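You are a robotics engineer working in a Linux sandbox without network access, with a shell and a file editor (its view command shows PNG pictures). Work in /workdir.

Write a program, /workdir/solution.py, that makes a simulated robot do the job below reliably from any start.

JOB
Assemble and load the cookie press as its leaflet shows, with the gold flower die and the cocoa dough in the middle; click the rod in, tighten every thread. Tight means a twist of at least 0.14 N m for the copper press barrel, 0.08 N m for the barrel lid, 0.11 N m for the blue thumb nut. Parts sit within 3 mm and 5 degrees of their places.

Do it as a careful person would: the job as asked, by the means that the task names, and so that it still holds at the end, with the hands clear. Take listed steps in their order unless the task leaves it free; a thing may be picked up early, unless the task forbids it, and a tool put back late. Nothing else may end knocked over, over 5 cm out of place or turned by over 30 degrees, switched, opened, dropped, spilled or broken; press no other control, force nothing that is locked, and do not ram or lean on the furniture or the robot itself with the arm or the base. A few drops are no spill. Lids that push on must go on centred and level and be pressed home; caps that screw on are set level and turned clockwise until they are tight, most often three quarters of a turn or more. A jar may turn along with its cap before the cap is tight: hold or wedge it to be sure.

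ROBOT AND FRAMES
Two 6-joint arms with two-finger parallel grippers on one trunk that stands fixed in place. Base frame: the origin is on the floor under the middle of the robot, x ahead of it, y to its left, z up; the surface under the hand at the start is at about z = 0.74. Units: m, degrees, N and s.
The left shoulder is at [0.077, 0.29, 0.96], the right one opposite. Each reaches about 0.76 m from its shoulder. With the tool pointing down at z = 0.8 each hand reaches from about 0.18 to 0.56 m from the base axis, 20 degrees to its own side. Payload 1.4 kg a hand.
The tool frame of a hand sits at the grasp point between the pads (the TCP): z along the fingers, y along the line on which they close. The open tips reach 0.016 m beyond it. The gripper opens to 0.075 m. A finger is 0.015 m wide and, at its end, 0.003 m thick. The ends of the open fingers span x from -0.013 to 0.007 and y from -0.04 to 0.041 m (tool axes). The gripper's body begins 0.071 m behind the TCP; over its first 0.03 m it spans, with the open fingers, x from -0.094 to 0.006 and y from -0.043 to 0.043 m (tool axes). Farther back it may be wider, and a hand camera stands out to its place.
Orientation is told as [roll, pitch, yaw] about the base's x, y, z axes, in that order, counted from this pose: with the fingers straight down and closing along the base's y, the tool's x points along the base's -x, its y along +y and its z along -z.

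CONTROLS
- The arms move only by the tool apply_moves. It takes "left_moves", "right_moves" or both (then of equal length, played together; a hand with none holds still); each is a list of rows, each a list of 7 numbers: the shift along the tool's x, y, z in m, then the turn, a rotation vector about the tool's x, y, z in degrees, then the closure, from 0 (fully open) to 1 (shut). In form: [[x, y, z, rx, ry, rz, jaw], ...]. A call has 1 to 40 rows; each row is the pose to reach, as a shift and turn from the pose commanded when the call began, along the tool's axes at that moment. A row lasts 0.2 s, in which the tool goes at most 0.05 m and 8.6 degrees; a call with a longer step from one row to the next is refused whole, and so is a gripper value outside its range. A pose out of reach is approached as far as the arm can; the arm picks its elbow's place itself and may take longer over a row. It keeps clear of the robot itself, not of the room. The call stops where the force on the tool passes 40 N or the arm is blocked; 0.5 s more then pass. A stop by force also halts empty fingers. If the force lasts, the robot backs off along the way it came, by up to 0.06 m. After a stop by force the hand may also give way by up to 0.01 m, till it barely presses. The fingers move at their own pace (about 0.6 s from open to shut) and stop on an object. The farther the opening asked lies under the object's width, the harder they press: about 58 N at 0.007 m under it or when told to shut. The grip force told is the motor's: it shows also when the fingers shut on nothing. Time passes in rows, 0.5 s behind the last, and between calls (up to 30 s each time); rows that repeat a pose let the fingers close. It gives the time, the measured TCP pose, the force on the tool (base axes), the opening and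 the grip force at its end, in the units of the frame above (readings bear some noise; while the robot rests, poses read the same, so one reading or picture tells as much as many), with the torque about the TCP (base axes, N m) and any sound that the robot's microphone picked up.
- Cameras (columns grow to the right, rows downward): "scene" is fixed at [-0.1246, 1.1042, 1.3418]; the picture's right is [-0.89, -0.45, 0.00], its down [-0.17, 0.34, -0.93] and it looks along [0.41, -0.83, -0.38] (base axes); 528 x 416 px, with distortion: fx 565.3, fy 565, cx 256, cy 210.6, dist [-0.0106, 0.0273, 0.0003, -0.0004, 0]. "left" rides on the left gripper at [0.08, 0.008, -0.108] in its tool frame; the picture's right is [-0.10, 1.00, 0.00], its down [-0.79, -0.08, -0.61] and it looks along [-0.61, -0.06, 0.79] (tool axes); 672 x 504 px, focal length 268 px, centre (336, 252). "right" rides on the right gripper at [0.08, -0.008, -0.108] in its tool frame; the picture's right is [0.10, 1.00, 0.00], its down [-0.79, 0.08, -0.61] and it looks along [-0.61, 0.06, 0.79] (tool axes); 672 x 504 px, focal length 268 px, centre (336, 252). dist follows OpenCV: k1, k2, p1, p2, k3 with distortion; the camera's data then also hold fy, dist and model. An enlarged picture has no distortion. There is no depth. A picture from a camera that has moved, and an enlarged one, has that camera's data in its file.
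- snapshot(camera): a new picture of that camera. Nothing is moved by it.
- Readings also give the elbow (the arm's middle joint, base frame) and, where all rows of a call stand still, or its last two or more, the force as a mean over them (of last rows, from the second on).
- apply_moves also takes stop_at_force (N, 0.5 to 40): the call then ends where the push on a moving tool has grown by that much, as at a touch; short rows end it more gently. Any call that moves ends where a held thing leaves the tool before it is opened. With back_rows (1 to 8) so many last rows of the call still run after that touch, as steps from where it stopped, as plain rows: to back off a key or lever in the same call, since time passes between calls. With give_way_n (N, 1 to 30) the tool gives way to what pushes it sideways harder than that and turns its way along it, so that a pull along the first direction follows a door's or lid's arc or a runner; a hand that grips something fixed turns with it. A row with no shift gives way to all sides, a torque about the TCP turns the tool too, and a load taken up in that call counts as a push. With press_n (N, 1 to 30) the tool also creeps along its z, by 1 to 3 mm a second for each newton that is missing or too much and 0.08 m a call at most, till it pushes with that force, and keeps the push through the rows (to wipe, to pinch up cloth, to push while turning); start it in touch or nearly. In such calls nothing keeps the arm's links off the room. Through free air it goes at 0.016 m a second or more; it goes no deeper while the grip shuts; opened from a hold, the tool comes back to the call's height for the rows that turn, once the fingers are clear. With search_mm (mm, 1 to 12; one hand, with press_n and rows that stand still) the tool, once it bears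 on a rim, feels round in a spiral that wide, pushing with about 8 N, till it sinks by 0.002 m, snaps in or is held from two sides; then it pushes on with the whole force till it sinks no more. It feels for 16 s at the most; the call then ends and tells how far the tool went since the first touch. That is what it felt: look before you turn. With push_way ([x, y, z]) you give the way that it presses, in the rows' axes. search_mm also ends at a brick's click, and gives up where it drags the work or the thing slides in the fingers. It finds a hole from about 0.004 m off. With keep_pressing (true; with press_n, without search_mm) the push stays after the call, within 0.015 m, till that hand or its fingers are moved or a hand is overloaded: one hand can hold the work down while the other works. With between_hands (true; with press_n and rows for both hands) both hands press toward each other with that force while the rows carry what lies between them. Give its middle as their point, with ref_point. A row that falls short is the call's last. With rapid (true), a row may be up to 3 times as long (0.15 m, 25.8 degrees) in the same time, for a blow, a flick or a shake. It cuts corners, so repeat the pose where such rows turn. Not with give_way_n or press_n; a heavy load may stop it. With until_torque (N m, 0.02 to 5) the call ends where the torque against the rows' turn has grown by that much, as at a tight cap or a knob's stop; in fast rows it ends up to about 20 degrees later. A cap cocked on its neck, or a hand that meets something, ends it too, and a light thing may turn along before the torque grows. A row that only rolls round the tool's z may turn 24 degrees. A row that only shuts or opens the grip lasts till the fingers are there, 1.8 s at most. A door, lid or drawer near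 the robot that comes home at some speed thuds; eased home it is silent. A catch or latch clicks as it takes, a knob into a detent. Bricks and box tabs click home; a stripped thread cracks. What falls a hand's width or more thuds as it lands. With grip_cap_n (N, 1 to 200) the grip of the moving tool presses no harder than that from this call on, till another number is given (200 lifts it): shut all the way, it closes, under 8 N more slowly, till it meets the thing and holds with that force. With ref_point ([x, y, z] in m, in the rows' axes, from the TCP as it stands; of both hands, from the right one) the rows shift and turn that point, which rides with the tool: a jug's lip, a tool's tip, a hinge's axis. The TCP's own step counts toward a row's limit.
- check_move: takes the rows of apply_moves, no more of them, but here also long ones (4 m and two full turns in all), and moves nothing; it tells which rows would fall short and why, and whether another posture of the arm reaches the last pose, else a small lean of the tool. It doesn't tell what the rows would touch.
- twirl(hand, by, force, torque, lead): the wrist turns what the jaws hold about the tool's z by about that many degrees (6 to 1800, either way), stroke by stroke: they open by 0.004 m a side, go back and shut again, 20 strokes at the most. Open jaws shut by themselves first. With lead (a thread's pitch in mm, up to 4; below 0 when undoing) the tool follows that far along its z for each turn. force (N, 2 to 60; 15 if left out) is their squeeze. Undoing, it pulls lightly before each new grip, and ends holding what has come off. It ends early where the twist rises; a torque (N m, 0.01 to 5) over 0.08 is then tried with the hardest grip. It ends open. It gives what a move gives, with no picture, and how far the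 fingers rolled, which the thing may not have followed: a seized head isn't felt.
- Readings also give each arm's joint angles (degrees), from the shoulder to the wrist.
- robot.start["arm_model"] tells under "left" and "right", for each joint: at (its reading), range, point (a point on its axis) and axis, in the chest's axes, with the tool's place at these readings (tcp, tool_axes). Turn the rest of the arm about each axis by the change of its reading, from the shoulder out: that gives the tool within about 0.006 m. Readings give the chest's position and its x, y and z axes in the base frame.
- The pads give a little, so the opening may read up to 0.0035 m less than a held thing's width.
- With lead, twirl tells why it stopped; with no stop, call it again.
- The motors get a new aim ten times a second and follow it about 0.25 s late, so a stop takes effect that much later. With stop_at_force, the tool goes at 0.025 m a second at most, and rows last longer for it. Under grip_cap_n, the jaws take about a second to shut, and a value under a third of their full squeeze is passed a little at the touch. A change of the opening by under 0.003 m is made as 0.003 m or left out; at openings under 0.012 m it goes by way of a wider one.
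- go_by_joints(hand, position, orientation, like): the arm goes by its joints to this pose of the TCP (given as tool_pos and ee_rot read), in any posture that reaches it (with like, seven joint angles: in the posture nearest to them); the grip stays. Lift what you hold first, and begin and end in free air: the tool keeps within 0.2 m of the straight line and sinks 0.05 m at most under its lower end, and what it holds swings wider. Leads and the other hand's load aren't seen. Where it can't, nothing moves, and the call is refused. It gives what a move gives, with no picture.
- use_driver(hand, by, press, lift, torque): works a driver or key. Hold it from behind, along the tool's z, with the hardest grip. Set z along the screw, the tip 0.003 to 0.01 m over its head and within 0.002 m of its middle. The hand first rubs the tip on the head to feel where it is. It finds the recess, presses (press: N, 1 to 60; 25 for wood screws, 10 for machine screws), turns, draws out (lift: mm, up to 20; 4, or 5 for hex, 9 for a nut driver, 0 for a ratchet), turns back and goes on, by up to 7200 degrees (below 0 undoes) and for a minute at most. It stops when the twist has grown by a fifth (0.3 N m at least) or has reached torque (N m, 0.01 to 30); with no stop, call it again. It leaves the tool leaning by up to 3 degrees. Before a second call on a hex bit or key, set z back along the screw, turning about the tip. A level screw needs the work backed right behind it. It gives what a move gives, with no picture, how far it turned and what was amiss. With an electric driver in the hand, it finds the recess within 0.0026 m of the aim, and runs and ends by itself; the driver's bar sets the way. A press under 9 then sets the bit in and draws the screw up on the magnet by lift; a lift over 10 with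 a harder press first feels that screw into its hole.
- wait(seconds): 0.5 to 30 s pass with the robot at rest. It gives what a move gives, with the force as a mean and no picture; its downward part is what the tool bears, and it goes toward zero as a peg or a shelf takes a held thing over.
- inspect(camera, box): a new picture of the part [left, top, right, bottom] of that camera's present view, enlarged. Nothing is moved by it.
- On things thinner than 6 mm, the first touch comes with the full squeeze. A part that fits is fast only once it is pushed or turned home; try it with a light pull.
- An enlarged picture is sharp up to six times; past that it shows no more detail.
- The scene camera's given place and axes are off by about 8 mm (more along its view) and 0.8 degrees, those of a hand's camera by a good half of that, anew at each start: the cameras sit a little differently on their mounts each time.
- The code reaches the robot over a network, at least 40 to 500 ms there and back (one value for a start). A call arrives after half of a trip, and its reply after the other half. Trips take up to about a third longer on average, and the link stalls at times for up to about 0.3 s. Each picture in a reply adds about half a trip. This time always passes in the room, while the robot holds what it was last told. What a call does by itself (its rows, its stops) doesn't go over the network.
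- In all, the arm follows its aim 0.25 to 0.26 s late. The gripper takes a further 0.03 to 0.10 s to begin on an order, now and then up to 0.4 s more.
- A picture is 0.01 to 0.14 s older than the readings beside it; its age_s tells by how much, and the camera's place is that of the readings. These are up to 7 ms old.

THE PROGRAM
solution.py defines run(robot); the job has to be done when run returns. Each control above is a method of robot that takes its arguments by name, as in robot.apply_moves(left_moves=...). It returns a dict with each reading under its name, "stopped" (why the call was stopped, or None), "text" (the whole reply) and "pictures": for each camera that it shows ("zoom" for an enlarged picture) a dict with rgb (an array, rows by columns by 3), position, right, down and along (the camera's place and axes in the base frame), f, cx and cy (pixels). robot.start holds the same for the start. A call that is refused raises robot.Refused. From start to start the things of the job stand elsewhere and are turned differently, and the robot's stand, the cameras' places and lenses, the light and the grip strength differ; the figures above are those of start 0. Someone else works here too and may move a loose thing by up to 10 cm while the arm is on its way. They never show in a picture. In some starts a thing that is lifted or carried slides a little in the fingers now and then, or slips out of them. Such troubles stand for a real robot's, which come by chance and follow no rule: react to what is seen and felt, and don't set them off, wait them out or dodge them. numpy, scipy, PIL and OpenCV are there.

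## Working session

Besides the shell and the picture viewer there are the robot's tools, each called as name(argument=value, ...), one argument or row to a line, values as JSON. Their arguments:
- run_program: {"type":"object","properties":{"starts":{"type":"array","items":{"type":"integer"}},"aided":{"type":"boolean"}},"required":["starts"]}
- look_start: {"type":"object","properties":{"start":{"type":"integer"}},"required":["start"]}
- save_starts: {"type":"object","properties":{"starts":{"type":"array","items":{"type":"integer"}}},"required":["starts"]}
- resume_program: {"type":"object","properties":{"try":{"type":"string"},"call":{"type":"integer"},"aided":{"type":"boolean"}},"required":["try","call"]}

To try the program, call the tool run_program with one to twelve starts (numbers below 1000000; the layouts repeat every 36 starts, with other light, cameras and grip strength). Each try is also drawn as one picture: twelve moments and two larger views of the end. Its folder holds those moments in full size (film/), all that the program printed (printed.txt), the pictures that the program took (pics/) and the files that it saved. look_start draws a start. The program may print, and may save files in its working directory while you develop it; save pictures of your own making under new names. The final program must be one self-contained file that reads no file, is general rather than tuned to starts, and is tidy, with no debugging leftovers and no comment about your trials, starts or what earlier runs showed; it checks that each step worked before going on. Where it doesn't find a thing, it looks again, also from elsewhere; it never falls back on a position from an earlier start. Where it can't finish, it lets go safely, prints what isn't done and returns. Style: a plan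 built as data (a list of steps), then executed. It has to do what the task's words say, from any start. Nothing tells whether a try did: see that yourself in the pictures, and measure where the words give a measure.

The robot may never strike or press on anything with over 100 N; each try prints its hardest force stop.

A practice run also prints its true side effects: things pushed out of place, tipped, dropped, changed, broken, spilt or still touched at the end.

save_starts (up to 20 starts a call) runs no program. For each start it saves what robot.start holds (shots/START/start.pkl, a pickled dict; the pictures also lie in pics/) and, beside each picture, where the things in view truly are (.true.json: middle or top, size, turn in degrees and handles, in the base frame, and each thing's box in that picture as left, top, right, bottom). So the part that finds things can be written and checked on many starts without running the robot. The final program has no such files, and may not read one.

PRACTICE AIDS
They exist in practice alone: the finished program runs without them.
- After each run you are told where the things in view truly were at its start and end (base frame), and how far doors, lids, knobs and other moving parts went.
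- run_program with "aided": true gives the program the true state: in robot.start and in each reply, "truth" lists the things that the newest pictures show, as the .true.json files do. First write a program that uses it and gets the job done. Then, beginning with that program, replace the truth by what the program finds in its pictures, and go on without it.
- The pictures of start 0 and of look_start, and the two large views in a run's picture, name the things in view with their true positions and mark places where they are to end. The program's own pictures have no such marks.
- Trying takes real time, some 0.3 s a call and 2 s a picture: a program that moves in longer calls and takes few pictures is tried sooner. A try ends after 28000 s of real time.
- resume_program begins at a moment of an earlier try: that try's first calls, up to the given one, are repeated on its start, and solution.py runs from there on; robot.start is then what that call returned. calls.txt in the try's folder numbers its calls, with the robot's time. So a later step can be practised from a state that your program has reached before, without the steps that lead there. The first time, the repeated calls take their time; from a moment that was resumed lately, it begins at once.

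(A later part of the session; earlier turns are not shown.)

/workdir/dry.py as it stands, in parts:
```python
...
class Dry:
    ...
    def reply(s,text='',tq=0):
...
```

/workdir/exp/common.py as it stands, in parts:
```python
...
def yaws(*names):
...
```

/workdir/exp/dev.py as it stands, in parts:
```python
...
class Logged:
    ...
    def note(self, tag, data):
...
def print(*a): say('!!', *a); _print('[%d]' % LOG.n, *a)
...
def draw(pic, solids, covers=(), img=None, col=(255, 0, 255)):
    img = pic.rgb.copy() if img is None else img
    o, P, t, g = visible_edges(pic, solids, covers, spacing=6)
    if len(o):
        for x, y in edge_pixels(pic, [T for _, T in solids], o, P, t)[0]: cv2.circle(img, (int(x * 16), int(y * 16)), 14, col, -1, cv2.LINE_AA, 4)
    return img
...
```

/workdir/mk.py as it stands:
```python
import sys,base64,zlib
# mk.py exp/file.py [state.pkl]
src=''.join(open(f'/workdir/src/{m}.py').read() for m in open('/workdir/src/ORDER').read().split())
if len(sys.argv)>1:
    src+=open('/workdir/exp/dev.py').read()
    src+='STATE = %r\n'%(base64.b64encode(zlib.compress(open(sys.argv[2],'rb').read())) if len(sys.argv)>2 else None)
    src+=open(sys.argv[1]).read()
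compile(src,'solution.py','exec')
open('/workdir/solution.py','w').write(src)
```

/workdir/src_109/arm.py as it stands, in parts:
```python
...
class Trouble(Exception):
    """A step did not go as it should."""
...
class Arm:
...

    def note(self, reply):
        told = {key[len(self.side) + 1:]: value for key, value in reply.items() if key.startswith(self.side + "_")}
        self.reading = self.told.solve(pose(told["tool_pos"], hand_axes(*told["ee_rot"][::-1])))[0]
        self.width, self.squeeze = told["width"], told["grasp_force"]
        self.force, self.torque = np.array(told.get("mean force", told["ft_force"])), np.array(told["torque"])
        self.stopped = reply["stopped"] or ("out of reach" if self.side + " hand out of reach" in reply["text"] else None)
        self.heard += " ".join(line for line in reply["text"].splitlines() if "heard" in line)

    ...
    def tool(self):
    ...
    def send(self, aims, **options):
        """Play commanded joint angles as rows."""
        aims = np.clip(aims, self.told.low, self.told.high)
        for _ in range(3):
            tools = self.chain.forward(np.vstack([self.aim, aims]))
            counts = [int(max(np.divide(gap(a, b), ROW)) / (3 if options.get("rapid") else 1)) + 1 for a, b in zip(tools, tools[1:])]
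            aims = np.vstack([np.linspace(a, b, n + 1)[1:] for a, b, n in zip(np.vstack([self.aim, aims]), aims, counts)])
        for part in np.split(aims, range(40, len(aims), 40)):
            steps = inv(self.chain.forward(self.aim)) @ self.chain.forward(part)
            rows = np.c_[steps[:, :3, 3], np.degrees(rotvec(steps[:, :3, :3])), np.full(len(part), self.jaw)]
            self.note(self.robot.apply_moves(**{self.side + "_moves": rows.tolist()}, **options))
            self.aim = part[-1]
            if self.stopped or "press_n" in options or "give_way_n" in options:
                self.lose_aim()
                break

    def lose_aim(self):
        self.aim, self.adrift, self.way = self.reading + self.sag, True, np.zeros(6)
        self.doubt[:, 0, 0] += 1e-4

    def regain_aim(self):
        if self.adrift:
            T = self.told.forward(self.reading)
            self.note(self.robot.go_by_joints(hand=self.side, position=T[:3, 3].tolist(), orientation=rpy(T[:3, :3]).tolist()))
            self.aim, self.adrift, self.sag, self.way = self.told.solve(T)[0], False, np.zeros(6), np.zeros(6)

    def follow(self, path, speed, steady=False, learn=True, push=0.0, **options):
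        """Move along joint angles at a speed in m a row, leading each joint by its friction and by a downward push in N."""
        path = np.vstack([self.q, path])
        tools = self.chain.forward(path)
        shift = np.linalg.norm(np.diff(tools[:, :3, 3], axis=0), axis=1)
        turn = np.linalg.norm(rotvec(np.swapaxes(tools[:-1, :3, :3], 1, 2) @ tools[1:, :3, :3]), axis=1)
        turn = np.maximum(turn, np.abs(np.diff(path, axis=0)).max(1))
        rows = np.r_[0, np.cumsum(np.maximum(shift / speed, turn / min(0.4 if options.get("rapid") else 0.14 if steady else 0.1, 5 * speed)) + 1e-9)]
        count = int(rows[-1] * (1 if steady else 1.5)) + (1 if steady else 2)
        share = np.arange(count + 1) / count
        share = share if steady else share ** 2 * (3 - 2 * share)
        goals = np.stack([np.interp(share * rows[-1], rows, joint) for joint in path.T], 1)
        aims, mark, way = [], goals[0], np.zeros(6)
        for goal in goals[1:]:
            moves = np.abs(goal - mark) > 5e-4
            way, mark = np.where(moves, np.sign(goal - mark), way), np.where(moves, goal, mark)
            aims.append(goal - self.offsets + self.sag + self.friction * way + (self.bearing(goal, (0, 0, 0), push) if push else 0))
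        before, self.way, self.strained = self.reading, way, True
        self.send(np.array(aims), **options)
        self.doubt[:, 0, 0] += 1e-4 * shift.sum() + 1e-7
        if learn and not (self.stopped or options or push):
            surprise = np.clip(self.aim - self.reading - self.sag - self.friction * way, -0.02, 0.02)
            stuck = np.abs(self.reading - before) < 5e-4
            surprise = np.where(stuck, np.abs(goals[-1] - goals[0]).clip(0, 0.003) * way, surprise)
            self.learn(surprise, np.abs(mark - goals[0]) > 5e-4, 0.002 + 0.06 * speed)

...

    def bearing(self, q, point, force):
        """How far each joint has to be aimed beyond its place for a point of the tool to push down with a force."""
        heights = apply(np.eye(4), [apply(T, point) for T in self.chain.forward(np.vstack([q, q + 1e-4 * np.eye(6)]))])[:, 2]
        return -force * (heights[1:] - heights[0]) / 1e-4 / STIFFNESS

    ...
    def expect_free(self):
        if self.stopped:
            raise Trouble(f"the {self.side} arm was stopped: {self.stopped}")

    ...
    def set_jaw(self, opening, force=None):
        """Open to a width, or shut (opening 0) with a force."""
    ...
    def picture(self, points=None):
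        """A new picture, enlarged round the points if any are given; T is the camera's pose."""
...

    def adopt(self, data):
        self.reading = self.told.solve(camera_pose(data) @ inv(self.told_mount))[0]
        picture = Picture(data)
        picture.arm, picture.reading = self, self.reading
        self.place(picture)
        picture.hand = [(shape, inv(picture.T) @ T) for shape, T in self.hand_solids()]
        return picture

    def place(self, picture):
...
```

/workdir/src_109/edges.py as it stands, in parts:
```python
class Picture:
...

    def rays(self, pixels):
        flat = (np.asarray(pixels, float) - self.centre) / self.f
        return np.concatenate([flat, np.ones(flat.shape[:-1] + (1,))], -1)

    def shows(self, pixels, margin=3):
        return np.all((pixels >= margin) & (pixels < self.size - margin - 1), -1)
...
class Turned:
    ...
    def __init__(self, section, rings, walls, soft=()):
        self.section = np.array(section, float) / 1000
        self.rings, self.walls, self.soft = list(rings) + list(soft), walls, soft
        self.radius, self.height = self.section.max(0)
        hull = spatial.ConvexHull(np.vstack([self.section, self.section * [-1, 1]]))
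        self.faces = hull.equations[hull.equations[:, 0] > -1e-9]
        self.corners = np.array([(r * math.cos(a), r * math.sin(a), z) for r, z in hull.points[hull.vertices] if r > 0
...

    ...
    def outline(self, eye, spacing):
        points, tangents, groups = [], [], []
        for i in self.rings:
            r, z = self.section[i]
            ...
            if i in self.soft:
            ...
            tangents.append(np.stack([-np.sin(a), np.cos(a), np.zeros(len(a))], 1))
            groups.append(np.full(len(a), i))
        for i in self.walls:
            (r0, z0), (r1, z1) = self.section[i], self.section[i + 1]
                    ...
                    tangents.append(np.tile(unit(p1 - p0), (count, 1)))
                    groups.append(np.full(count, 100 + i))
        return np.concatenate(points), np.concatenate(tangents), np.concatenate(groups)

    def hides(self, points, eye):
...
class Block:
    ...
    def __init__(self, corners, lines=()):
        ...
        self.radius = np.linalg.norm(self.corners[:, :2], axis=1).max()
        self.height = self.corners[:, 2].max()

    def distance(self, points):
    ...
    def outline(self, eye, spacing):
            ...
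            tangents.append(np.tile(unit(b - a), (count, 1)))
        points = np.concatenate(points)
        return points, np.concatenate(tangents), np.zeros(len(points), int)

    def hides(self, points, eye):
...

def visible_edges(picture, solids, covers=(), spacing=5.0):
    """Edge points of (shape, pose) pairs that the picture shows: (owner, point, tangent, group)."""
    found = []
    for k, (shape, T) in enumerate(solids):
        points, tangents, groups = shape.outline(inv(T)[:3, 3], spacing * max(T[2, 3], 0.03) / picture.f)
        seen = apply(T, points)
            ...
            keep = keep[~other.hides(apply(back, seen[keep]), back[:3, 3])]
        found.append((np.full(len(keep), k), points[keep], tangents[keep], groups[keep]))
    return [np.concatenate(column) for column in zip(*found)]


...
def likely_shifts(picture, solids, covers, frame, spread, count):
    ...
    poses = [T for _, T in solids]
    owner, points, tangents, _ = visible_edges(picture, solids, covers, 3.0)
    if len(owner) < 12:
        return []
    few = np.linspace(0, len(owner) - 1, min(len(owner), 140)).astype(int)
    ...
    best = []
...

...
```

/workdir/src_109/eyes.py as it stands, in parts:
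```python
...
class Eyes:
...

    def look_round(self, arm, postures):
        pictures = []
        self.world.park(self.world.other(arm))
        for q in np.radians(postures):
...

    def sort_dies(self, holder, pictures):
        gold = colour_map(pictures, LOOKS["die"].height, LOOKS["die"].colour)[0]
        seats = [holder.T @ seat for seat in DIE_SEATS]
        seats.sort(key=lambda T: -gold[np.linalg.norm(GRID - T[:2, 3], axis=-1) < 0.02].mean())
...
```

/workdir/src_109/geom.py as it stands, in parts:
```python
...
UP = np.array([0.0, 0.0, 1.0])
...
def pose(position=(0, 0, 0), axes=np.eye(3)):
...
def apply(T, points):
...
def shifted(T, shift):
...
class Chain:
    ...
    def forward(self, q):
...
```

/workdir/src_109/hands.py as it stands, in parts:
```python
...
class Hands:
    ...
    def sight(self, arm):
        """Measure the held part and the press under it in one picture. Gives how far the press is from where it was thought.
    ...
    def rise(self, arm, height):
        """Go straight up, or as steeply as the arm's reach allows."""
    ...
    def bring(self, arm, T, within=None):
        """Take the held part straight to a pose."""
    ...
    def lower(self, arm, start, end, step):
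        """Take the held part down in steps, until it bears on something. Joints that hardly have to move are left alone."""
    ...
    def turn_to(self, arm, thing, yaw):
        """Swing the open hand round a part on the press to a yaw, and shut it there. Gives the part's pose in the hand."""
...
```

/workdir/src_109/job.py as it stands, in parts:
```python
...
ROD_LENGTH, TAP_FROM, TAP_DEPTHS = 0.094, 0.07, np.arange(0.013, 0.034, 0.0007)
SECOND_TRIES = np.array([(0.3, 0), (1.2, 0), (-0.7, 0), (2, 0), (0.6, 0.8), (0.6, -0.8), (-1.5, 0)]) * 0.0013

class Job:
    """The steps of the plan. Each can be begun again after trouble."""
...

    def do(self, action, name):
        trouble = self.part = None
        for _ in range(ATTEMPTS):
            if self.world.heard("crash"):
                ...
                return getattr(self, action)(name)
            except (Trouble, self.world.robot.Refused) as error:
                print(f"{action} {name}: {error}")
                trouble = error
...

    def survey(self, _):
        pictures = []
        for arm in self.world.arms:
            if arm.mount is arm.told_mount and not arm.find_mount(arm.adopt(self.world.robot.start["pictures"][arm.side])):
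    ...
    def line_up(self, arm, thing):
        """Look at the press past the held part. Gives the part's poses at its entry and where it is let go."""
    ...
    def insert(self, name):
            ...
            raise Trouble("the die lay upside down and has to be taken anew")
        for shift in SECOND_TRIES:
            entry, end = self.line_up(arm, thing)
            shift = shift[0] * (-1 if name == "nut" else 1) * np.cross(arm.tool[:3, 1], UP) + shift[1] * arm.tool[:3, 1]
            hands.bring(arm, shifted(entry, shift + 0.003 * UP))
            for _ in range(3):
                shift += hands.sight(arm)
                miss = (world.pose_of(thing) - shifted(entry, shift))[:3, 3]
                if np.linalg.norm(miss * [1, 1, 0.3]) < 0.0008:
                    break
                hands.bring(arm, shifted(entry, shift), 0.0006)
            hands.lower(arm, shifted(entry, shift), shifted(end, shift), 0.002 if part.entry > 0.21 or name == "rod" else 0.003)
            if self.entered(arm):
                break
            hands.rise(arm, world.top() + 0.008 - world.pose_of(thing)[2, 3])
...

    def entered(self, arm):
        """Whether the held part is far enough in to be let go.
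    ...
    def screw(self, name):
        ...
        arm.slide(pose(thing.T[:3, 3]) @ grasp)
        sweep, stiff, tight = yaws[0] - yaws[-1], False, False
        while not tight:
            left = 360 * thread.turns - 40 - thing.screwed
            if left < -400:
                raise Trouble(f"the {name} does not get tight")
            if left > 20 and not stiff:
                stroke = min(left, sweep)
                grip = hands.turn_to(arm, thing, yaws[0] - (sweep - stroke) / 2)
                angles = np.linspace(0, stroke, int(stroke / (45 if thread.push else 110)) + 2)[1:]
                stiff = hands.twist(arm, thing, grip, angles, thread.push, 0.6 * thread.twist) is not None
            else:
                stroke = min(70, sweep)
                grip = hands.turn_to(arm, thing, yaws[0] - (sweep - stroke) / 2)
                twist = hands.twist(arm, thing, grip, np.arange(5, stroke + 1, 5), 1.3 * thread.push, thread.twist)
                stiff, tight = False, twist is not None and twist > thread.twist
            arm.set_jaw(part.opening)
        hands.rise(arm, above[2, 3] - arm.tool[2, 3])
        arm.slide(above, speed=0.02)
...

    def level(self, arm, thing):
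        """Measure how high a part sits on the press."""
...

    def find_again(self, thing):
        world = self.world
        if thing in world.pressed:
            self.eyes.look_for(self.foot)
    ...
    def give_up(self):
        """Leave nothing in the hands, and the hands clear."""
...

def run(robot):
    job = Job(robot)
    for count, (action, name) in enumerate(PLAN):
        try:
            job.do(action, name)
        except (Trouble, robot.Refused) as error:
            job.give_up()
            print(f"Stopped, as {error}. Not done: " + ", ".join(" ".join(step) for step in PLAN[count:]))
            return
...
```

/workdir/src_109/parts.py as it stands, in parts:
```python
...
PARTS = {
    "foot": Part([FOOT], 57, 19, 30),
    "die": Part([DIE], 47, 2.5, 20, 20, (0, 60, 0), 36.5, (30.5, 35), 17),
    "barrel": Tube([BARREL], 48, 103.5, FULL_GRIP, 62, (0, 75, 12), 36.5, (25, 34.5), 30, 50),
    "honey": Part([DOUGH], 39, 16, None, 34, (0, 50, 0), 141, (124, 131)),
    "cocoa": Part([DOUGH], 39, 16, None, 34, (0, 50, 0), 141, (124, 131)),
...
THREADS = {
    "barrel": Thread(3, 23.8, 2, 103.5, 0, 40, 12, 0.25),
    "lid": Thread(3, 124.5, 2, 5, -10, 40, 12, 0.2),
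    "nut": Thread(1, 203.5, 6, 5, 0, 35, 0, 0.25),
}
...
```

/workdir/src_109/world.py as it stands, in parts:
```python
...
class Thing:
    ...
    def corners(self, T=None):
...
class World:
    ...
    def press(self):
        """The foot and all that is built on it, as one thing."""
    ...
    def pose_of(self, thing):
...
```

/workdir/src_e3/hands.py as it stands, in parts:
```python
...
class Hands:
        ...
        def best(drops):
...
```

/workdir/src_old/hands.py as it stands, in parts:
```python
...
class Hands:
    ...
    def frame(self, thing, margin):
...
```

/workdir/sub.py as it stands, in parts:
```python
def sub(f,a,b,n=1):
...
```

```bash
cd /workdir && cat > e1.py <<'E'
from sub import sub
import re
# --- dead code
sub('edges','''    def rays(self, pixels):
        flat = (np.asarray(pixels, float) - self.centre) / self.f
        return np.concatenate([flat, np.ones(flat.shape[:-1] + (1,))], -1)

''','')
sub('edges','self.radius, self.height = self.section.max(0)','self.radius = self.section[:, 0].max()')
sub('edges','        self.height = self.corners[:, 2].max()\n','')
sub('edges','''        points, tangents, groups = [], [], []
''','''        """Points and tangents of the edges that may show from the eye."""
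        points, tangents = [], []
''')
sub('edges','            groups.append(np.full(len(a), i))\n','')
sub('edges','                    groups.append(np.full(count, 100 + i))\n','')
sub('edges','np.concatenate(tangents), np.concatenate(groups)','np.concatenate(tangents)')
sub('edges','''        points = np.concatenate(points)
        return points, np.concatenate(tangents), np.zeros(len(points), int)
''','''        return np.concatenate(points), np.concatenate(tangents)
''')
sub('edges','(owner, point, tangent, group)','(owner, point, tangent)')
sub('edges','points, tangents, groups = shape.outline','points, tangents = shape.outline')
sub('edges','tangents[keep], groups[keep]))','tangents[keep]))')
sub('edges','''    owner, points, tangents, _ = visible_edges(picture, solids, covers, 3.0)
    if len(owner) < 12:
        return []''','''    owner, points, tangents = visible_edges(picture, solids, covers)
    if len(owner) < 12:
        return []''')
sub('edges','owner, points, tangents, _ = visible_edges(picture, solids, covers, 3.0)','owner, points, tangents = visible_edges(picture, solids, covers)')
sub('edges','covers=(), spacing=5.0','covers, spacing=3.0')
sub('arm','''            if self.stopped or "press_n" in options or "give_way_n" in options:''','''            if self.stopped:''')
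sub('arm','''            aims.append(goal - self.offsets + self.sag + self.friction * way + (self.bearing(goal, (0, 0, 0), push) if push else 0))
''','''            lead = self.sag + self.friction * way + (self.bearing(goal, push) if push else 0)
            aims.append(goal - self.offsets + lead)
''')
sub('arm','''    def bearing(self, q, point, force):
        """How far each joint has to be aimed beyond its place for a point of the tool to push down with a force."""
        heights = apply(np.eye(4), [apply(T, point) for T in self.chain.forward(np.vstack([q, q + 1e-4 * np.eye(6)]))])[:, 2]
''','''    def bearing(self, q, force):
        """How far each joint has to be aimed beyond its place for the tool to push down with a force."""
        heights = self.chain.forward(np.vstack([q, q + 1e-4 * np.eye(6)]))[:, 2, 3]
''')
s=open('exp/dev.py').read().replace('o, P, t, g = visible_edges','o, P, t = visible_edges'); open('exp/dev.py','w').write(s)
# --- long methods
sub('job','''        for shift in SECOND_TRIES:
            entry, end = self.line_up(arm, thing)
            shift = shift[0] * (-1 if name == "nut" else 1) * np.cross(arm.tool[:3, 1], UP) + shift[1] * arm.tool[:3, 1]
            hands.bring(arm, shifted(entry, shift + 0.003 * UP))
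            for _ in range(3):
                shift += hands.sight(arm)
                miss = (world.pose_of(thing) - shifted(entry, shift))[:3, 3]
                if np.linalg.norm(miss * [1, 1, 0.3]) < 0.0008:
                    break
                hands.bring(arm, shifted(entry, shift), 0.0006)
            hands.lower(arm, shifted(entry, shift), shifted(end, shift), 0.002 if part.entry > 0.21 or name == "rod" else 0.003)
            if self.entered(arm):
''','''        for ahead, aside in AIMS:
            end = self.offer(arm, -ahead if name == "nut" else ahead, aside)
            if self.entered(arm):
''')
sub('job','''    def entered(self, arm):''','''    def offer(self, arm, ahead, aside):
        """Centre the held part over the press by sight, a little ahead and aside, and lower it. Gives its goal."""
        hands, thing = self.hands, arm.held
        entry, end = self.line_up(arm, thing)
        shift = ahead * np.cross(arm.tool[:3, 1], UP) + aside * arm.tool[:3, 1]
        hands.bring(arm, shifted(entry, shift + 0.003 * UP))
        for _ in range(3):
            shift += hands.sight(arm)
            miss = (self.world.pose_of(thing) - shifted(entry, shift))[:3, 3]
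            if np.linalg.norm(miss * [1, 1, 0.3]) < 0.0008:
                break
            hands.bring(arm, shifted(entry, shift), 0.0006)
        step = 0.002 if thing.name in ("rod", "handle", "nut") else 0.003
        hands.lower(arm, shifted(entry, shift), shifted(end, shift), step)
        return end

    def entered(self, arm):''')
sub('job','SECOND_TRIES = ','AIMS = ')
sub('job','''        sweep, stiff, tight = yaws[0] - yaws[-1], False, False
        while not tight:
            left = 360 * thread.turns - 40 - thing.screwed
            if left < -400:
                raise Trouble(f"the {name} does not get tight")
            if left > 20 and not stiff:
                stroke = min(left, sweep)
                grip = hands.turn_to(arm, thing, yaws[0] - (sweep - stroke) / 2)
                angles = np.linspace(0, stroke, int(stroke / (45 if thread.push else 110)) + 2)[1:]
                stiff = hands.twist(arm, thing, grip, angles, thread.push, 0.6 * thread.twist) is not None
            else:
                stroke = min(70, sweep)
                grip = hands.turn_to(arm, thing, yaws[0] - (sweep - stroke) / 2)
                twist = hands.twist(arm, thing, grip, np.arange(5, stroke + 1, 5), 1.3 * thread.push, thread.twist)
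                stiff, tight = False, twist is not None and twist > thread.twist
            arm.set_jaw(part.opening)
        hands.rise(arm, above''','''        self.tighten(arm, thing, yaws)
        hands.rise(arm, above''')
sub('job','''    def level(self, arm, thing):''','''    def tighten(self, arm, thing, yaws):
        """Turn in long strokes within a range of yaws, then in short steps until the twist is that of its thread."""
        hands, thread = self.hands, THREADS[thing.name]
        sweep, stiff, tight = yaws[0] - yaws[-1], False, False
        while not tight:
            left = 360 * thread.turns - 40 - thing.screwed
            if left < -400:
                raise Trouble(f"the {thing.name} does not get tight")
            freely = left > 20 and not stiff
            stroke = min(left if freely else 70, sweep)
            grip = hands.turn_to(arm, thing, yaws[0] - (sweep - stroke) / 2)
            if freely:
                angles = np.linspace(0, stroke, int(stroke / (45 if thread.push else 110)) + 2)[1:]
                stiff = hands.twist(arm, thing, grip, angles, thread.push, 0.6 * thread.twist) is not None
            else:
                twist = hands.twist(arm, thing, grip, np.arange(5, stroke + 1, 5), 1.3 * thread.push, thread.twist)
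                stiff, tight = False, twist is not None and twist > thread.twist
            arm.set_jaw(PARTS[thing.name].opening)

    def level(self, arm, thing):''')
sub('job','''            except (Trouble, self.world.robot.Refused) as error:
                print(f"while letting go: {error}")''','''            except Exception as error:
                print(f"while letting go: {error}")''')
sub('job','''def run(robot):
    job = Job(robot)''','''def run(robot):
    """Carry out the plan; where a step cannot be done, let go and tell what is left."""
    job = Job(robot)''')
sub('job','''        except (Trouble, robot.Refused) as error:
            job.give_up()
            print(f"Stopped, as {error}. Not done: "''','''        except Exception as error:
            job.give_up()
            print(f"Stopped: {error}. Not done: "''')
sub('job','''    def do(self, action, name):
''','''    def do(self, action, name):
        """Do one step of the plan, recovering and beginning it again after trouble."""
''')
sub('job','''    def survey(self, _):
''','''    def survey(self, _):
        """Look over the table with both hands' cameras; again from other postures if something is missing."""
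''')
sub('job','''    def find_again(self, thing):
''','''    def find_again(self, thing):
        """Look for a part that was moved or has fallen; it may have fallen into its place."""
''')
sub('arm','''    def note(self, reply):
''','''    def note(self, reply):
        """Take over this arm's readings from a reply."""
''')
sub('arm','''    def adopt(self, data):
''','''    def adopt(self, data):
        """A Picture of the camera's data, with its true pose and the hand that shows in it."""
''')
sub('arm','''    def lose_aim(self):
''','''    def lose_aim(self):
        """After a stop, the pose that the robot counts its rows from is no longer known exactly."""
''')
sub('arm','''    def regain_aim(self):
''','''    def regain_aim(self):
        """Make the commanded pose known again, by commanding the present one outright."""
''')
sub('eyes','''    def look_round(self, arm, postures):
''','''    def look_round(self, arm, postures):
        """Pictures from those of the postures that are clear of everything."""
''')
sub('eyes','''    def sort_dies(self, holder, pictures):
''','''    def sort_dies(self, holder, pictures):
        """Tell the gold die from the other two on their holder."""
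''')
E
python3 e1.py && python3 mk.py && awk 'length>120 {print FILENAME":"FNR": "$0}' src/*.py | sed 's/^src\///; s/\.py//; s/:  */: /' | grep -v '"""' | wc -l;  awk 'length>120 {print FILENAME":"FNR": "$0}' src/*.py | sed 's/^src\///; s/\.py//; s/:  */: /' | grep  '"""\|^[a-z]*:[0-9]*: [A-Z][a-z]* [a-z]'; cat sub.py
```

```text
80
arm:121: """Move along joint angles at a speed in m a row, leading each joint by its friction and by a downward push in N."""
arm:167: """Go straight to a pose; with within, correct until a point of the tool is that near, its height counting by rise."""
arm:240: The jaws move by whole millimetres, so the way in which they round a half shows on which side of the reading they are."""
arm:247: """Hold something brittle with a few newtons: close to its width, and a millimetre farther if that is hardly felt.
arm:288: """Joint offsets, kinematics and camera mount for errors of the joints (6), the stand (5) and the camera's aim (3)."""
edges:61: rings and walls name the corners and the sides of the section that show as edges; soft rings show in outline only."""
eyes:34: """Sightings of a thing in pictures whose poses are still some degrees off: those on which most of them agree."""
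hands:56: """Measure how the held part lies in the fingers; gives the picture. Only that tells whether a brittle one is still there."""
hands:74: """Note if the held rod has slid along its length. Its shaft looks the same then, but is smooth only up to three sharp steps."""
hands:103: """Fit the press with its foot near T. Through a held barrel, the holes of the die show better than anything else."""
hands:112: """Measure the held part and the press under it in one picture. Gives how far the press is from where it was thought.
hands:183: """Take the held part down in steps, until it bears on something. Joints that hardly have to move are left alone."""
hands:239: """Swing the open hand round a part on the press to a yaw, and shut it there. Gives the part's pose in the hand."""
job:102: """Poses in which a part can go into the press; the handle has to fit the square, and leave the rod free to be held."""
job:224: The foot's mouth is shallow, so there it has to look centred too. Dough that meets the rim swings round unfelt."""
job:238: """Push down, with the tips of the shut fingers, a die that hangs aslant in the foot. Tells whether it is in place then."""
job:252: """Try with a light lift whether the held part's thread has taken, so that the press comes along; if so, set it back."""
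job:283: """Look, if need be from several sides, whether a part lies where it should in the press; if so it belongs to it from now on."""
job:442: """Open the fingers on a brittle part that no longer shows between them, low over a free spot in case it is still there."""
parts:18: """Tool poses across the barrel's wall, as high as its collar and the palm allow, with its axis that far ahead of the TCP."""
parts:61: """A part that is not round. It can be taken by an end too, and swings into line when the fingers close on it askew."""
parts:75: """A thread: its pitch and the seat of its part in mm, its turns, and the grasp, grip, push and twist that it is tightened with."""
planner:12: """One way to carry a part: the arm, the part's pose as it is taken, the grasp, and the pose that it is brought to."""
planner:50: """For each of the part's grasps: the cost of holding it at T, and the turn of T about its own axis that is best for that."""
planner:58: """For each of the part's grasps: the cost of putting it into the press, and the best of the poses at its entry."""
planner:100: """The best move to a free spot from which the part can then be brought to the ends; its cost counts both legs."""
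planner:110: """The level shift of that length for which a hand, and a thing that may come along with it, have the most room."""
planner:149: """The cost of taking a part when its turn comes: with those before it gone, and the press at the site if one is given.
sight:12: """The picture laid on a level plane: colours (red/green, blue/green, brightness; logs, the table's taken off) and weights."""
world:83: """Least distance of the arm from everything else for each posture in q; alone leaves out its load and the other arm."""
world:127: """The first clear joint path that joins a way up to a way down, else the least tight one; and how much room it lacks."""
world:143: """Go to a pose by the joints, over or round whatever is in the way. A pose that cannot be got to is shunned from then on."""
world:201: """Joint offsets, the arms' stands and the things' places from sightings: (picture, thing, its middle in the camera's frame)."""
def sub(f,a,b,n=1):
    s=open(f'/workdir/src/{f}.py').read(); assert s.count(a)==n,(f,a,s.count(a)); open(f'/workdir/src/{f}.py','w').write(s.replace(a,b))
```

```bash
cd /workdir && cat > lines.py <<'E'
import collections
def setlines(edits):
    """edits: {(file, line): text}; text is indented like the old line, further lines relative to it."""
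    by=collections.defaultdict(dict)
    for (f,n),t in edits.items(): by[f][n]=t
    for f,e in by.items():
        L=open(f'/workdir/src/{f}.py').read().split('\n')
        for n,t in e.items():
            assert len(L[n-1])>120,(f,n,L[n-1])
            pad=L[n-1][:len(L[n-1])-len(L[n-1].lstrip())]
            L[n-1]='\n'.join((pad+x[4:] if False else (pad[:-4]+x[1:] if x.startswith('<') else pad+x)) if x else '' for x in t.split('\n'))
        open(f'/workdir/src/{f}.py','w').write('\n'.join(L))
E
cat > e1.py <<'E'
from lines import setlines
q='"""'
setlines({
('arm',121):q+'Move along joint angles at a speed in m a row.\n\nEach joint is led by its sag and friction, and by what it takes to push down with push N.'+q,
('arm',167):q+'Go straight to a pose.\n\nWith within, correct until a point of the tool is that near; its height counts by the share rise.'+q,
('arm',240):'The jaws move by whole millimetres, so how they round a half shows on which side of the reading they are.'+q,
('arm',247):q+'Hold something brittle with a few newtons: close to its width, and a little more if that is hardly felt.',
('arm',288):q+'Joint offsets, kinematics and camera mount for errors of the joints (6), stand (5) and camera aim (3).'+q,
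('edges',61):'rings and walls name the corners and sides of the section that show as edges; soft rings show in outline only.'+q,
('eyes',34):q+'Sightings of a thing in pictures whose poses are still some degrees off: those that mostly agree.'+q,
('hands',56):q+'Measure how the held part lies in the fingers; gives the picture.\n\nOnly the picture tells whether a brittle part is still there.'+q,
('hands',74):q+'Note if the held rod has slid along its length.\n\nIts shaft looks the same then, but is smooth only up to three sharp steps.'+q,
('hands',103):q+"Fit the press with its foot near T. Through a held barrel, the die's holes show best."+q,
('hands',112):q+'Measure the held part and the press under it in one picture. Gives how far off the press was thought.',
('hands',183):q+'Take the held part down in steps until it bears on something. Joints that hardly have to move stay still.'+q,
('hands',239):q+"Swing the open hand round a part on the press to a yaw and shut it. Gives the part's pose in the hand."+q,
('job',102):q+'Poses in which a part can go into the press.\n\nThe handle has to fit the square, and leave the rod free to be held.'+q,
('job',224):"The foot's mouth is shallow, so there it has to look centred too. Dough that meets the rim swings unfelt."+q,
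('job',238):q+'Push down, with the shut fingers, a die that hangs aslant in the foot. Tells whether it is in place then.'+q,
('job',252):q+"Lift a little to see if the held part's thread has taken, so that the press comes along; then set it back."+q,
('job',283):q+'Look, if need be from several sides, whether a part lies where it should in the press.\n\nIf so, it counts as a part of the press from now on.'+q,
('job',442):q+'Open the fingers on a part that no longer shows between them, low over a free spot in case it is there.'+q,
('parts',18):q+"Tool poses across the barrel's wall, as high as collar and palm allow, with its axis ahead of the TCP."+q,
('parts',61):q+'A part that is not round. It can be taken by an end too, and swings into line as the fingers close on it.'+q,
('parts',75):q+'A thread: pitch and seat of its part (mm), turns, and the grasp, grip, push and twist that tighten it.'+q,
('planner',12):q+"One way to carry a part: the arm, the part's pose as it is taken, the grasp, and the pose it is brought to."+q,
('planner',50):q+"For each of the part's grasps: the cost of holding it at T, and the best turn of T about its own axis."+q,
('planner',58):q+"For each of the part's grasps: the cost of putting it into the press, and the best pose at its entry."+q,
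('planner',100):q+'The best move to a free spot from which the part can be brought to the ends; its cost counts both legs.'+q,
('planner',110):q+'The level shift of that length that leaves most room to a hand, and to a thing that may come along.'+q,
('planner',149):q+'The cost of taking a part when its turn comes: with those before it gone, and the press at the site.',
('sight',12):q+"The picture laid on a level plane: colours and weights.\n\nThe colours are the logs of red/green, blue/green and brightness, with those of the table taken off."+q,
('world',83):q+'Least distance of the arm from all else for each posture in q; alone leaves out its load and the other arm.'+q,
('world',127):q+'The first clear joint path from a way up to a way down, else the least tight one, and the room it lacks.'+q,
('world',143):q+'Go to a pose by the joints, over or round what is in the way. A pose with no way to it is shunned later.'+q,
('world',201):q+"Joint offsets, the arms' stands and the things' places from sightings.\n\nA sighting is a picture, a thing, and the thing's middle in the camera's frame."+q,
})
E
python3 e1.py && python3 mk.py && awk 'length>120 {print FILENAME":"FNR": "$0}' src/*.py | sed 's/^src\///; s/\.py//; s/:  */: /'
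```

```text
arm:4: FINGER = np.array([(6.5, 0, 15.7), (-4.6, 0, 15.8), (-16.9, 0, 2.2), (-34.6, 0, -24.9), (6.45, 2.5, 15.25), (7.6, 6.6, -13.2),
arm:42: self.chain = self.told = Chain(start["arm_model"][side], pose(start["chest position"], np.array(start["chest axes"]).T))
arm:62: self.stopped = reply["stopped"] or ("out of reach" if self.side + " hand out of reach" in reply["text"] else None)
arm:75: return [(finger, tool @ pose([0, s * self.width / 2, 0])) for finger, s in zip(self.fingers, (-1, 1))] + [(PALM, tool)]
arm:85: on_links = [(1, p[1:2] + np.outer([0.5, 0.75, 1], p[2] - p[1])), (2, p[2:3] + np.outer([0.25, 0.5, 0.75, 1], p[3] - p[2])),
arm:97: counts = [int(max(np.divide(gap(a, b), ROW)) / (3 if options.get("rapid") else 1)) + 1 for a, b in zip(tools, tools[1:])]
arm:98: aims = np.vstack([np.linspace(a, b, n + 1)[1:] for a, b, n in zip(np.vstack([self.aim, aims]), aims, counts)])
arm:117: self.note(self.robot.go_by_joints(hand=self.side, position=T[:3, 3].tolist(), orientation=rpy(T[:3, :3]).tolist()))
arm:129: rows = np.r_[0, np.cumsum(np.maximum(shift / speed, turn / min(0.4 if options.get("rapid") else 0.14 if steady else 0.1, 5 * speed)) + 1e-9)]
arm:175: return np.r_[(apply(goal, point) - apply(tool, point)) * [1, 1, rise], 0.04 * rotvec(goal[:3, :3] @ tool[:3, :3].T)]
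arm:205: path = self.chain.solve(np.array([shifted(bottom, share * FLICK * UP) for share in (1, 0.75, 0.5, 0.25, 0, 1)]))[0]
arm:304: lines = [(0.9 * v[a] + 0.1 * v[b], 0.1 * v[a] + 0.9 * v[b]) for a, b in ((0, 1), (1, 2), (2, 3), (4, 5), (5, 6))]
edges:163: loops = [np.c_[loop, np.full(len(loop), z)] for loop, z in [(plan, bottom), (plan, top)] + [(m, top) for m in marks]]
edges:229: motion = np.stack([picture.project(seen + 1e-4 * axis * s) - pixels for axis, s in zip(frame[:3, :3].T, spread)], -1) / 1e-4
edges:282: fits.append(Fit(placed(x)[0], support, 3.0 * len(owner) * seen[:, 2].mean() / picture.f, np.sum((x / spread) ** 2)))
eyes:4: "left": [(2, 14, 76, 71, 101, -87), (60, -7, 109, 74, 119, -69), (13, 2, 91, 80, 92, -13), (12, 23, 65, 81, 83, -13),
eyes:7: "right": [(45, 1, 101, 51, 112, -82), (62, 8, 82, 64, 114, -80), (20, 11, 72, 78, 87, -47), (37, 20, 69, 76, 88, -16),
eyes:9: (58, 20, 66, 74, 90, 54), (35, 46, 58, 76, 90, 55), (57, 45, 58, 76, 100, -40), (22, 45, 60, 80, 75, -80)],
eyes:52: return [(picture, thing, apply(inv(picture.T), thing.middle(fit.T))) for (picture, fit, _), ok in zip(found, agreed) if ok]
eyes:70: return np.mean([fit.merit for fit in found]), shifted(turned(guess, turn * UP, thing.middle(guess)), shift * [1, 1, 0])
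eyes:75: taken = [other for other in self.world.standing() if other is not thing and other.name not in BEDS.get(thing.name, ())
eyes:102: for arm, postures, near in ((nearer, views[nearer][:4], (last, 0.14)), (nearer, views[nearer][4:], (last, 0.25)),
eyes:118: for name in ("die holder", "plate", "cocoa", "honey", "honey", "foot", "lid", "nut", "barrel", "rod holder", "handle", "piston"):
eyes:159: cv2.fillConvexPoly(known, cv2.convexHull(np.int32((thing.corners()[:, :2] - GRID[0, 0]) / CELL)[:, ::-1].copy()), 1)
eyes:160: rest = (share < 0.3) & (weight > 0.05) & (self.world.inside(GRID) > 0.006) & (cv2.dilate(known, np.ones((7, 7))) == 0)
eyes:165: corners = np.vstack([np.c_[plan, np.zeros(len(plan))], np.c_[plan + [0.55 * height, 0], np.full(len(plan), height)]])
hands:40: fits += [self.world.find(picture, thing, spread * [wider, wider, 1, 1, 1, 1], guess=guess) for guess in guesses]
hands:102: low, high = [best_of(locate(picture, [(HOLES, pose(height * UP))], T @ turn, T, spread, count=1) for turn in TURNS[:4])
hands:142: for up, back in ((1, 0), (0.8, 0), (1, 0.15), (1, 0.3), (1, -0.3), (1, 0.6), (1, 1), (0.5, 0))])
job:56: self.part = self.part or next(thing for thing in self.world.things if thing.name == name and thing not in self.world.pressed)
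job:63: if arm.mount is arm.told_mount and not arm.find_mount(arm.adopt(self.world.robot.start["pictures"][arm.side])):
job:118: aside = Move(np.inf) if last or move.cost < 7 or thing.name == "rod" else planner.detour(thing, self.worker, ends)
job:148: views = np.array([[shifted(tool, (over + up * higher) * UP + ahead * np.cross(tool[:3, 1], UP) + side * aside * tool[:3, 1])
job:150: costs = costs[:, None] + 0.3 * self.planner.awkwardness(arm, views, 0, arm.width, [thing] + world.pressed) + [0, 0, 2, 2]
job:168: end = pose([*apply(base.T, (part.release[0] + (base is target) * level) * UP)[:2], self.foot.T[2, 3] + part.release[0]], axes)
job:245: tool = tools[self.planner.awkwardness(arm, pose(self.foot.T[:3, 3]) @ tools, 0.03, 0, [die, self.foot]).argmin()]
job:262: fits = [hands.find_press(picture, T, NEARBY * [0.8, 0.8, 0.6, 3, 3, 1]) for T in (foot.T, arm.tool @ inv(before) @ foot.T)]
job:271: return PARTS[thing.name].rest or DOUGH_BED + DOUGH_STEP * sum(PARTS[other.name].force is None for other in self.world.pressed)
job:277: tools = np.array([pose(axis + (0.08 - aside) * heading(yaw) + (self.world.top() + 0.035) * UP, hand_axes(yaw, -lean))
job:301: if abs(at[2, 3] - height) < (0.008 if brittle else 0.0045) and np.linalg.norm(at[:2, 3]) < 0.004 and tilt(at) < (9 if brittle else 4.5):
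job:318: touch = pose([*apply(rod.T, ROD_LENGTH * UP)[:2], self.foot.T[2, 3] + PARTS[name].rest + ROD_LENGTH], tools[costs.argmin(), :3, :3])
job:432: low = min(apply(arm.tool, [0, 0, 0.016])[2], arm.held.corners(world.pose_of(arm.held))[:, 2].min() if arm.held else 9)
job:458: costs = self.planner.awkwardness(arm, lies @ inv(thing.grip), PARTS[thing.name].rise, opening_for(thing)) if len(lies) else [np.inf]
parts:38: at the press. view: from how far ahead, aside and above the hand looks at the press. entry: where the part is lined up.
parts:41: def __init__(self, shapes, width, tip, force, lean=0, view=(0, 0, 0), entry=0, release=(0, 0), rest=0, rise=30, grasps=None):
parts:69: self.turns = np.array([[end @ turn @ inv(pivot) for end in spun(np.eye(4), (0, 180)) for turn in spun(pivot, angles)]
parts:78: self.pitch, self.seat, self.turns, self.force, self.push, self.twist = pitch / 1000, seat / 1000, turns, force, push, twist
parts:99: STANDS = {"plate": [PLATE], "rod holder": [ROD_HOLDER], "die holder": [DIE_HOLDER], "other die": [DIE], "shelf": [SHELF]}
parts:101: BEDS = {"honey": {"plate": 0.0037}, "cocoa": {"plate": 0.0037}, "die": {"die holder": 0.02}, "die holder": {"die": 0, "other die": 0},
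parts:103: WHOLE_PRESS = [Turned([(0, 0), (40, 0), (29, 16), (29, 147), (0, 147)], [], []), Turned([(0, 0), (12, 0), (12, 215), (0, 215)], [], [])]
planner:3: HOLDS = np.array([pose(0.158 * UP, hand_axes(yaw, -lean)) @ pose([0, 0, -0.008]) for yaw in range(0, 360, 10) for lean in (86, 92)])
planner:41: blind = np.any([other.distance(points).min(1) < 0.003 for other in self.world.standing() if other not in ignore], 0)
planner:44: + 100 * np.maximum(0.18 - camera, 0) + 3 * blind + 6 * (arm.chain.solve(farther)[1] < 0.03), np.inf)
planner:94: found = [T @ flat for spot in chosen for T in spun(pose(spot), azimuth(worker.base - spot) + np.arange(-90, 91, 30))]
planner:113: room = np.min([other.distance(thing.corners() + ways[:, None]).min(1) for other in self.world.standing() if other not in ignore], 0)
planner:124: ignore = [thing] + [near for near in self.world.standing() if np.linalg.norm((near.middle() - point)[:2]) < 0.03]
planner:143: costs[k] = 80 / len(strokes) + 0.15 / room[:, k].min() + 0.01 / clear + 0.7 * (q[0, k, 4] - math.pi / 2) ** 2
planner:161: cost = cost + self.awkwardness(arm, ends, 0.02, 0.02, world.things[-1:]).min(1) - 4 * (arm is not worker)
planner:177: cost = ((far[0] - 0.3) / 0.035) ** 2 + (np.maximum(0.54 - far[1], 0) / 0.03) ** 2 + (np.maximum(far[1] - 0.68, 0) / 0.03) ** 2
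planner:179: ranked += [(own + crowding, own, worker, spot) for own, crowding, spot in zip(cost, crowd, spots) if own < 12]
planner:180: unhindered = {(thing, arm): self.reach(thing, arm, parts) for thing in parts for arm in {entry[2] for entry in ranked}}
planner:187: cost += 0.3 * self.awkwardness(worker, spun(pose(spot), SPINS) @ PARTS["foot"].grasps[1], 0.03, 0.073, loose + [foot]).min()
planner:191: if thing in loose and (reach > unhindered[thing, worker] + 5 or thing.distance(spot + 0.005 * UP) < 0.062):
shapes:22: HOLES = Lines(1000 * DIE.corners, sum((ring(1.9 * UP + 10.4 * heading(a), 3.5) for a in range(0, 360, 60)), ring(1.9 * UP, 2.95)))
shapes:25: DOUGH = Turned([(0, 0), (18, 0), (19.5, 1.6), (19.5, 25.2), (18.3, 28.6), (10, 29.7), (0, 30)], [], [2], soft=[1, 2, 3, 4])
shapes:26: PISTON = Turned([(0, 0), (19.5, 0), (20.5, 1.4), (20.5, 10), (19.5, 11), (9, 11), (9, 26), (6.35, 26), (5.3, 25), (5.3, 11),
shapes:31: LID = Turned([(25, 0), (27, 0), (28.2, 1.5), (28.2, 12.8), (26.7, 15.4), (10.9, 15.4), (9.9, 22.3), (6.5, 22.3), (5.6, 21.3),
shapes:34: NUT = Turned([(0, 0), (11.5, 0), (12.6, 1.5), (12.6, 12.7), (11.5, 14.7), (6, 16.8), (0, 17)], [], [2], soft=[1, 2, 3, 4, 5])
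sight:96: "plate": Look(lambda r, b, light: np.clip(0.4 + 2.5 * light + 2 * np.clip(r - b, -0.2, 0.2), -0.5, 1), (164, 164), 10, 0.7),
sight:102: "piston": Look(lambda r, b, light: np.clip(0.5 + 1.5 * light, -1, 1.5) * over(-abs(r - b), -0.2), (41, 41), 12, 0.62),
world:3: LIFTS = np.radians([(0, -8, 0, 4, 0, 0), (0, -8, -8, 12, 0, 0), (0, -18, 0, 6, 0, 0), (0, -18, -14, 20, 0, 0), (0, -30, 0, 5, 0, 0),
world:83: """Least distance of the arm from all else for each posture in q; alone leaves out its load and the other arm."""
world:86: room = np.minimum((centres[..., 2] - radii - TABLE + 0.006).min(-1), (self.shelf.distance(centres[..., :-8, :]) - guard).min(-1))
world:91: corners = np.einsum("...ij,nj->...ni", tool[..., :3, :3], arm.held.corners(arm.held.grip)) + tool[..., None, :3, 3]
world:112: path, room = arm.chain.solve(np.array([shifted(arm.chain.forward(q), height * UP) for height in np.arange(1, 9) * 0.03]))
world:118: steps = [length * heading(angle) + rise * UP for length in (0.03, 0.06, 0.1) for rise in (0, 0.03) for angle in range(0, 360, 30)]
world:119: shifts = np.array([np.vstack([np.outer(np.arange(1, 7) / 6, step), step + np.outer(np.arange(1, 9) * 0.025, UP)])
world:121: paths, room = arm.chain.solve(np.array([[shifted(arm.chain.forward(q), shift) for shift in way] for way in shifts]))
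world:131: path = np.vstack([np.linspace(p, n, int(np.abs(n - p).max() / 0.035) + 2)[1:] for p, n in zip(via, via[1:])])
world:194: covers = self.covers(picture, thing) + [solid for solid in thing.solids(back @ guess) if only and solid[0] not in only]
world:220: miss[side == k] = np.einsum("nji,nj->ni", T[:, :3, :3], places[which[side == k]] - T[:, :3, 3]) - seen[side == k]
```

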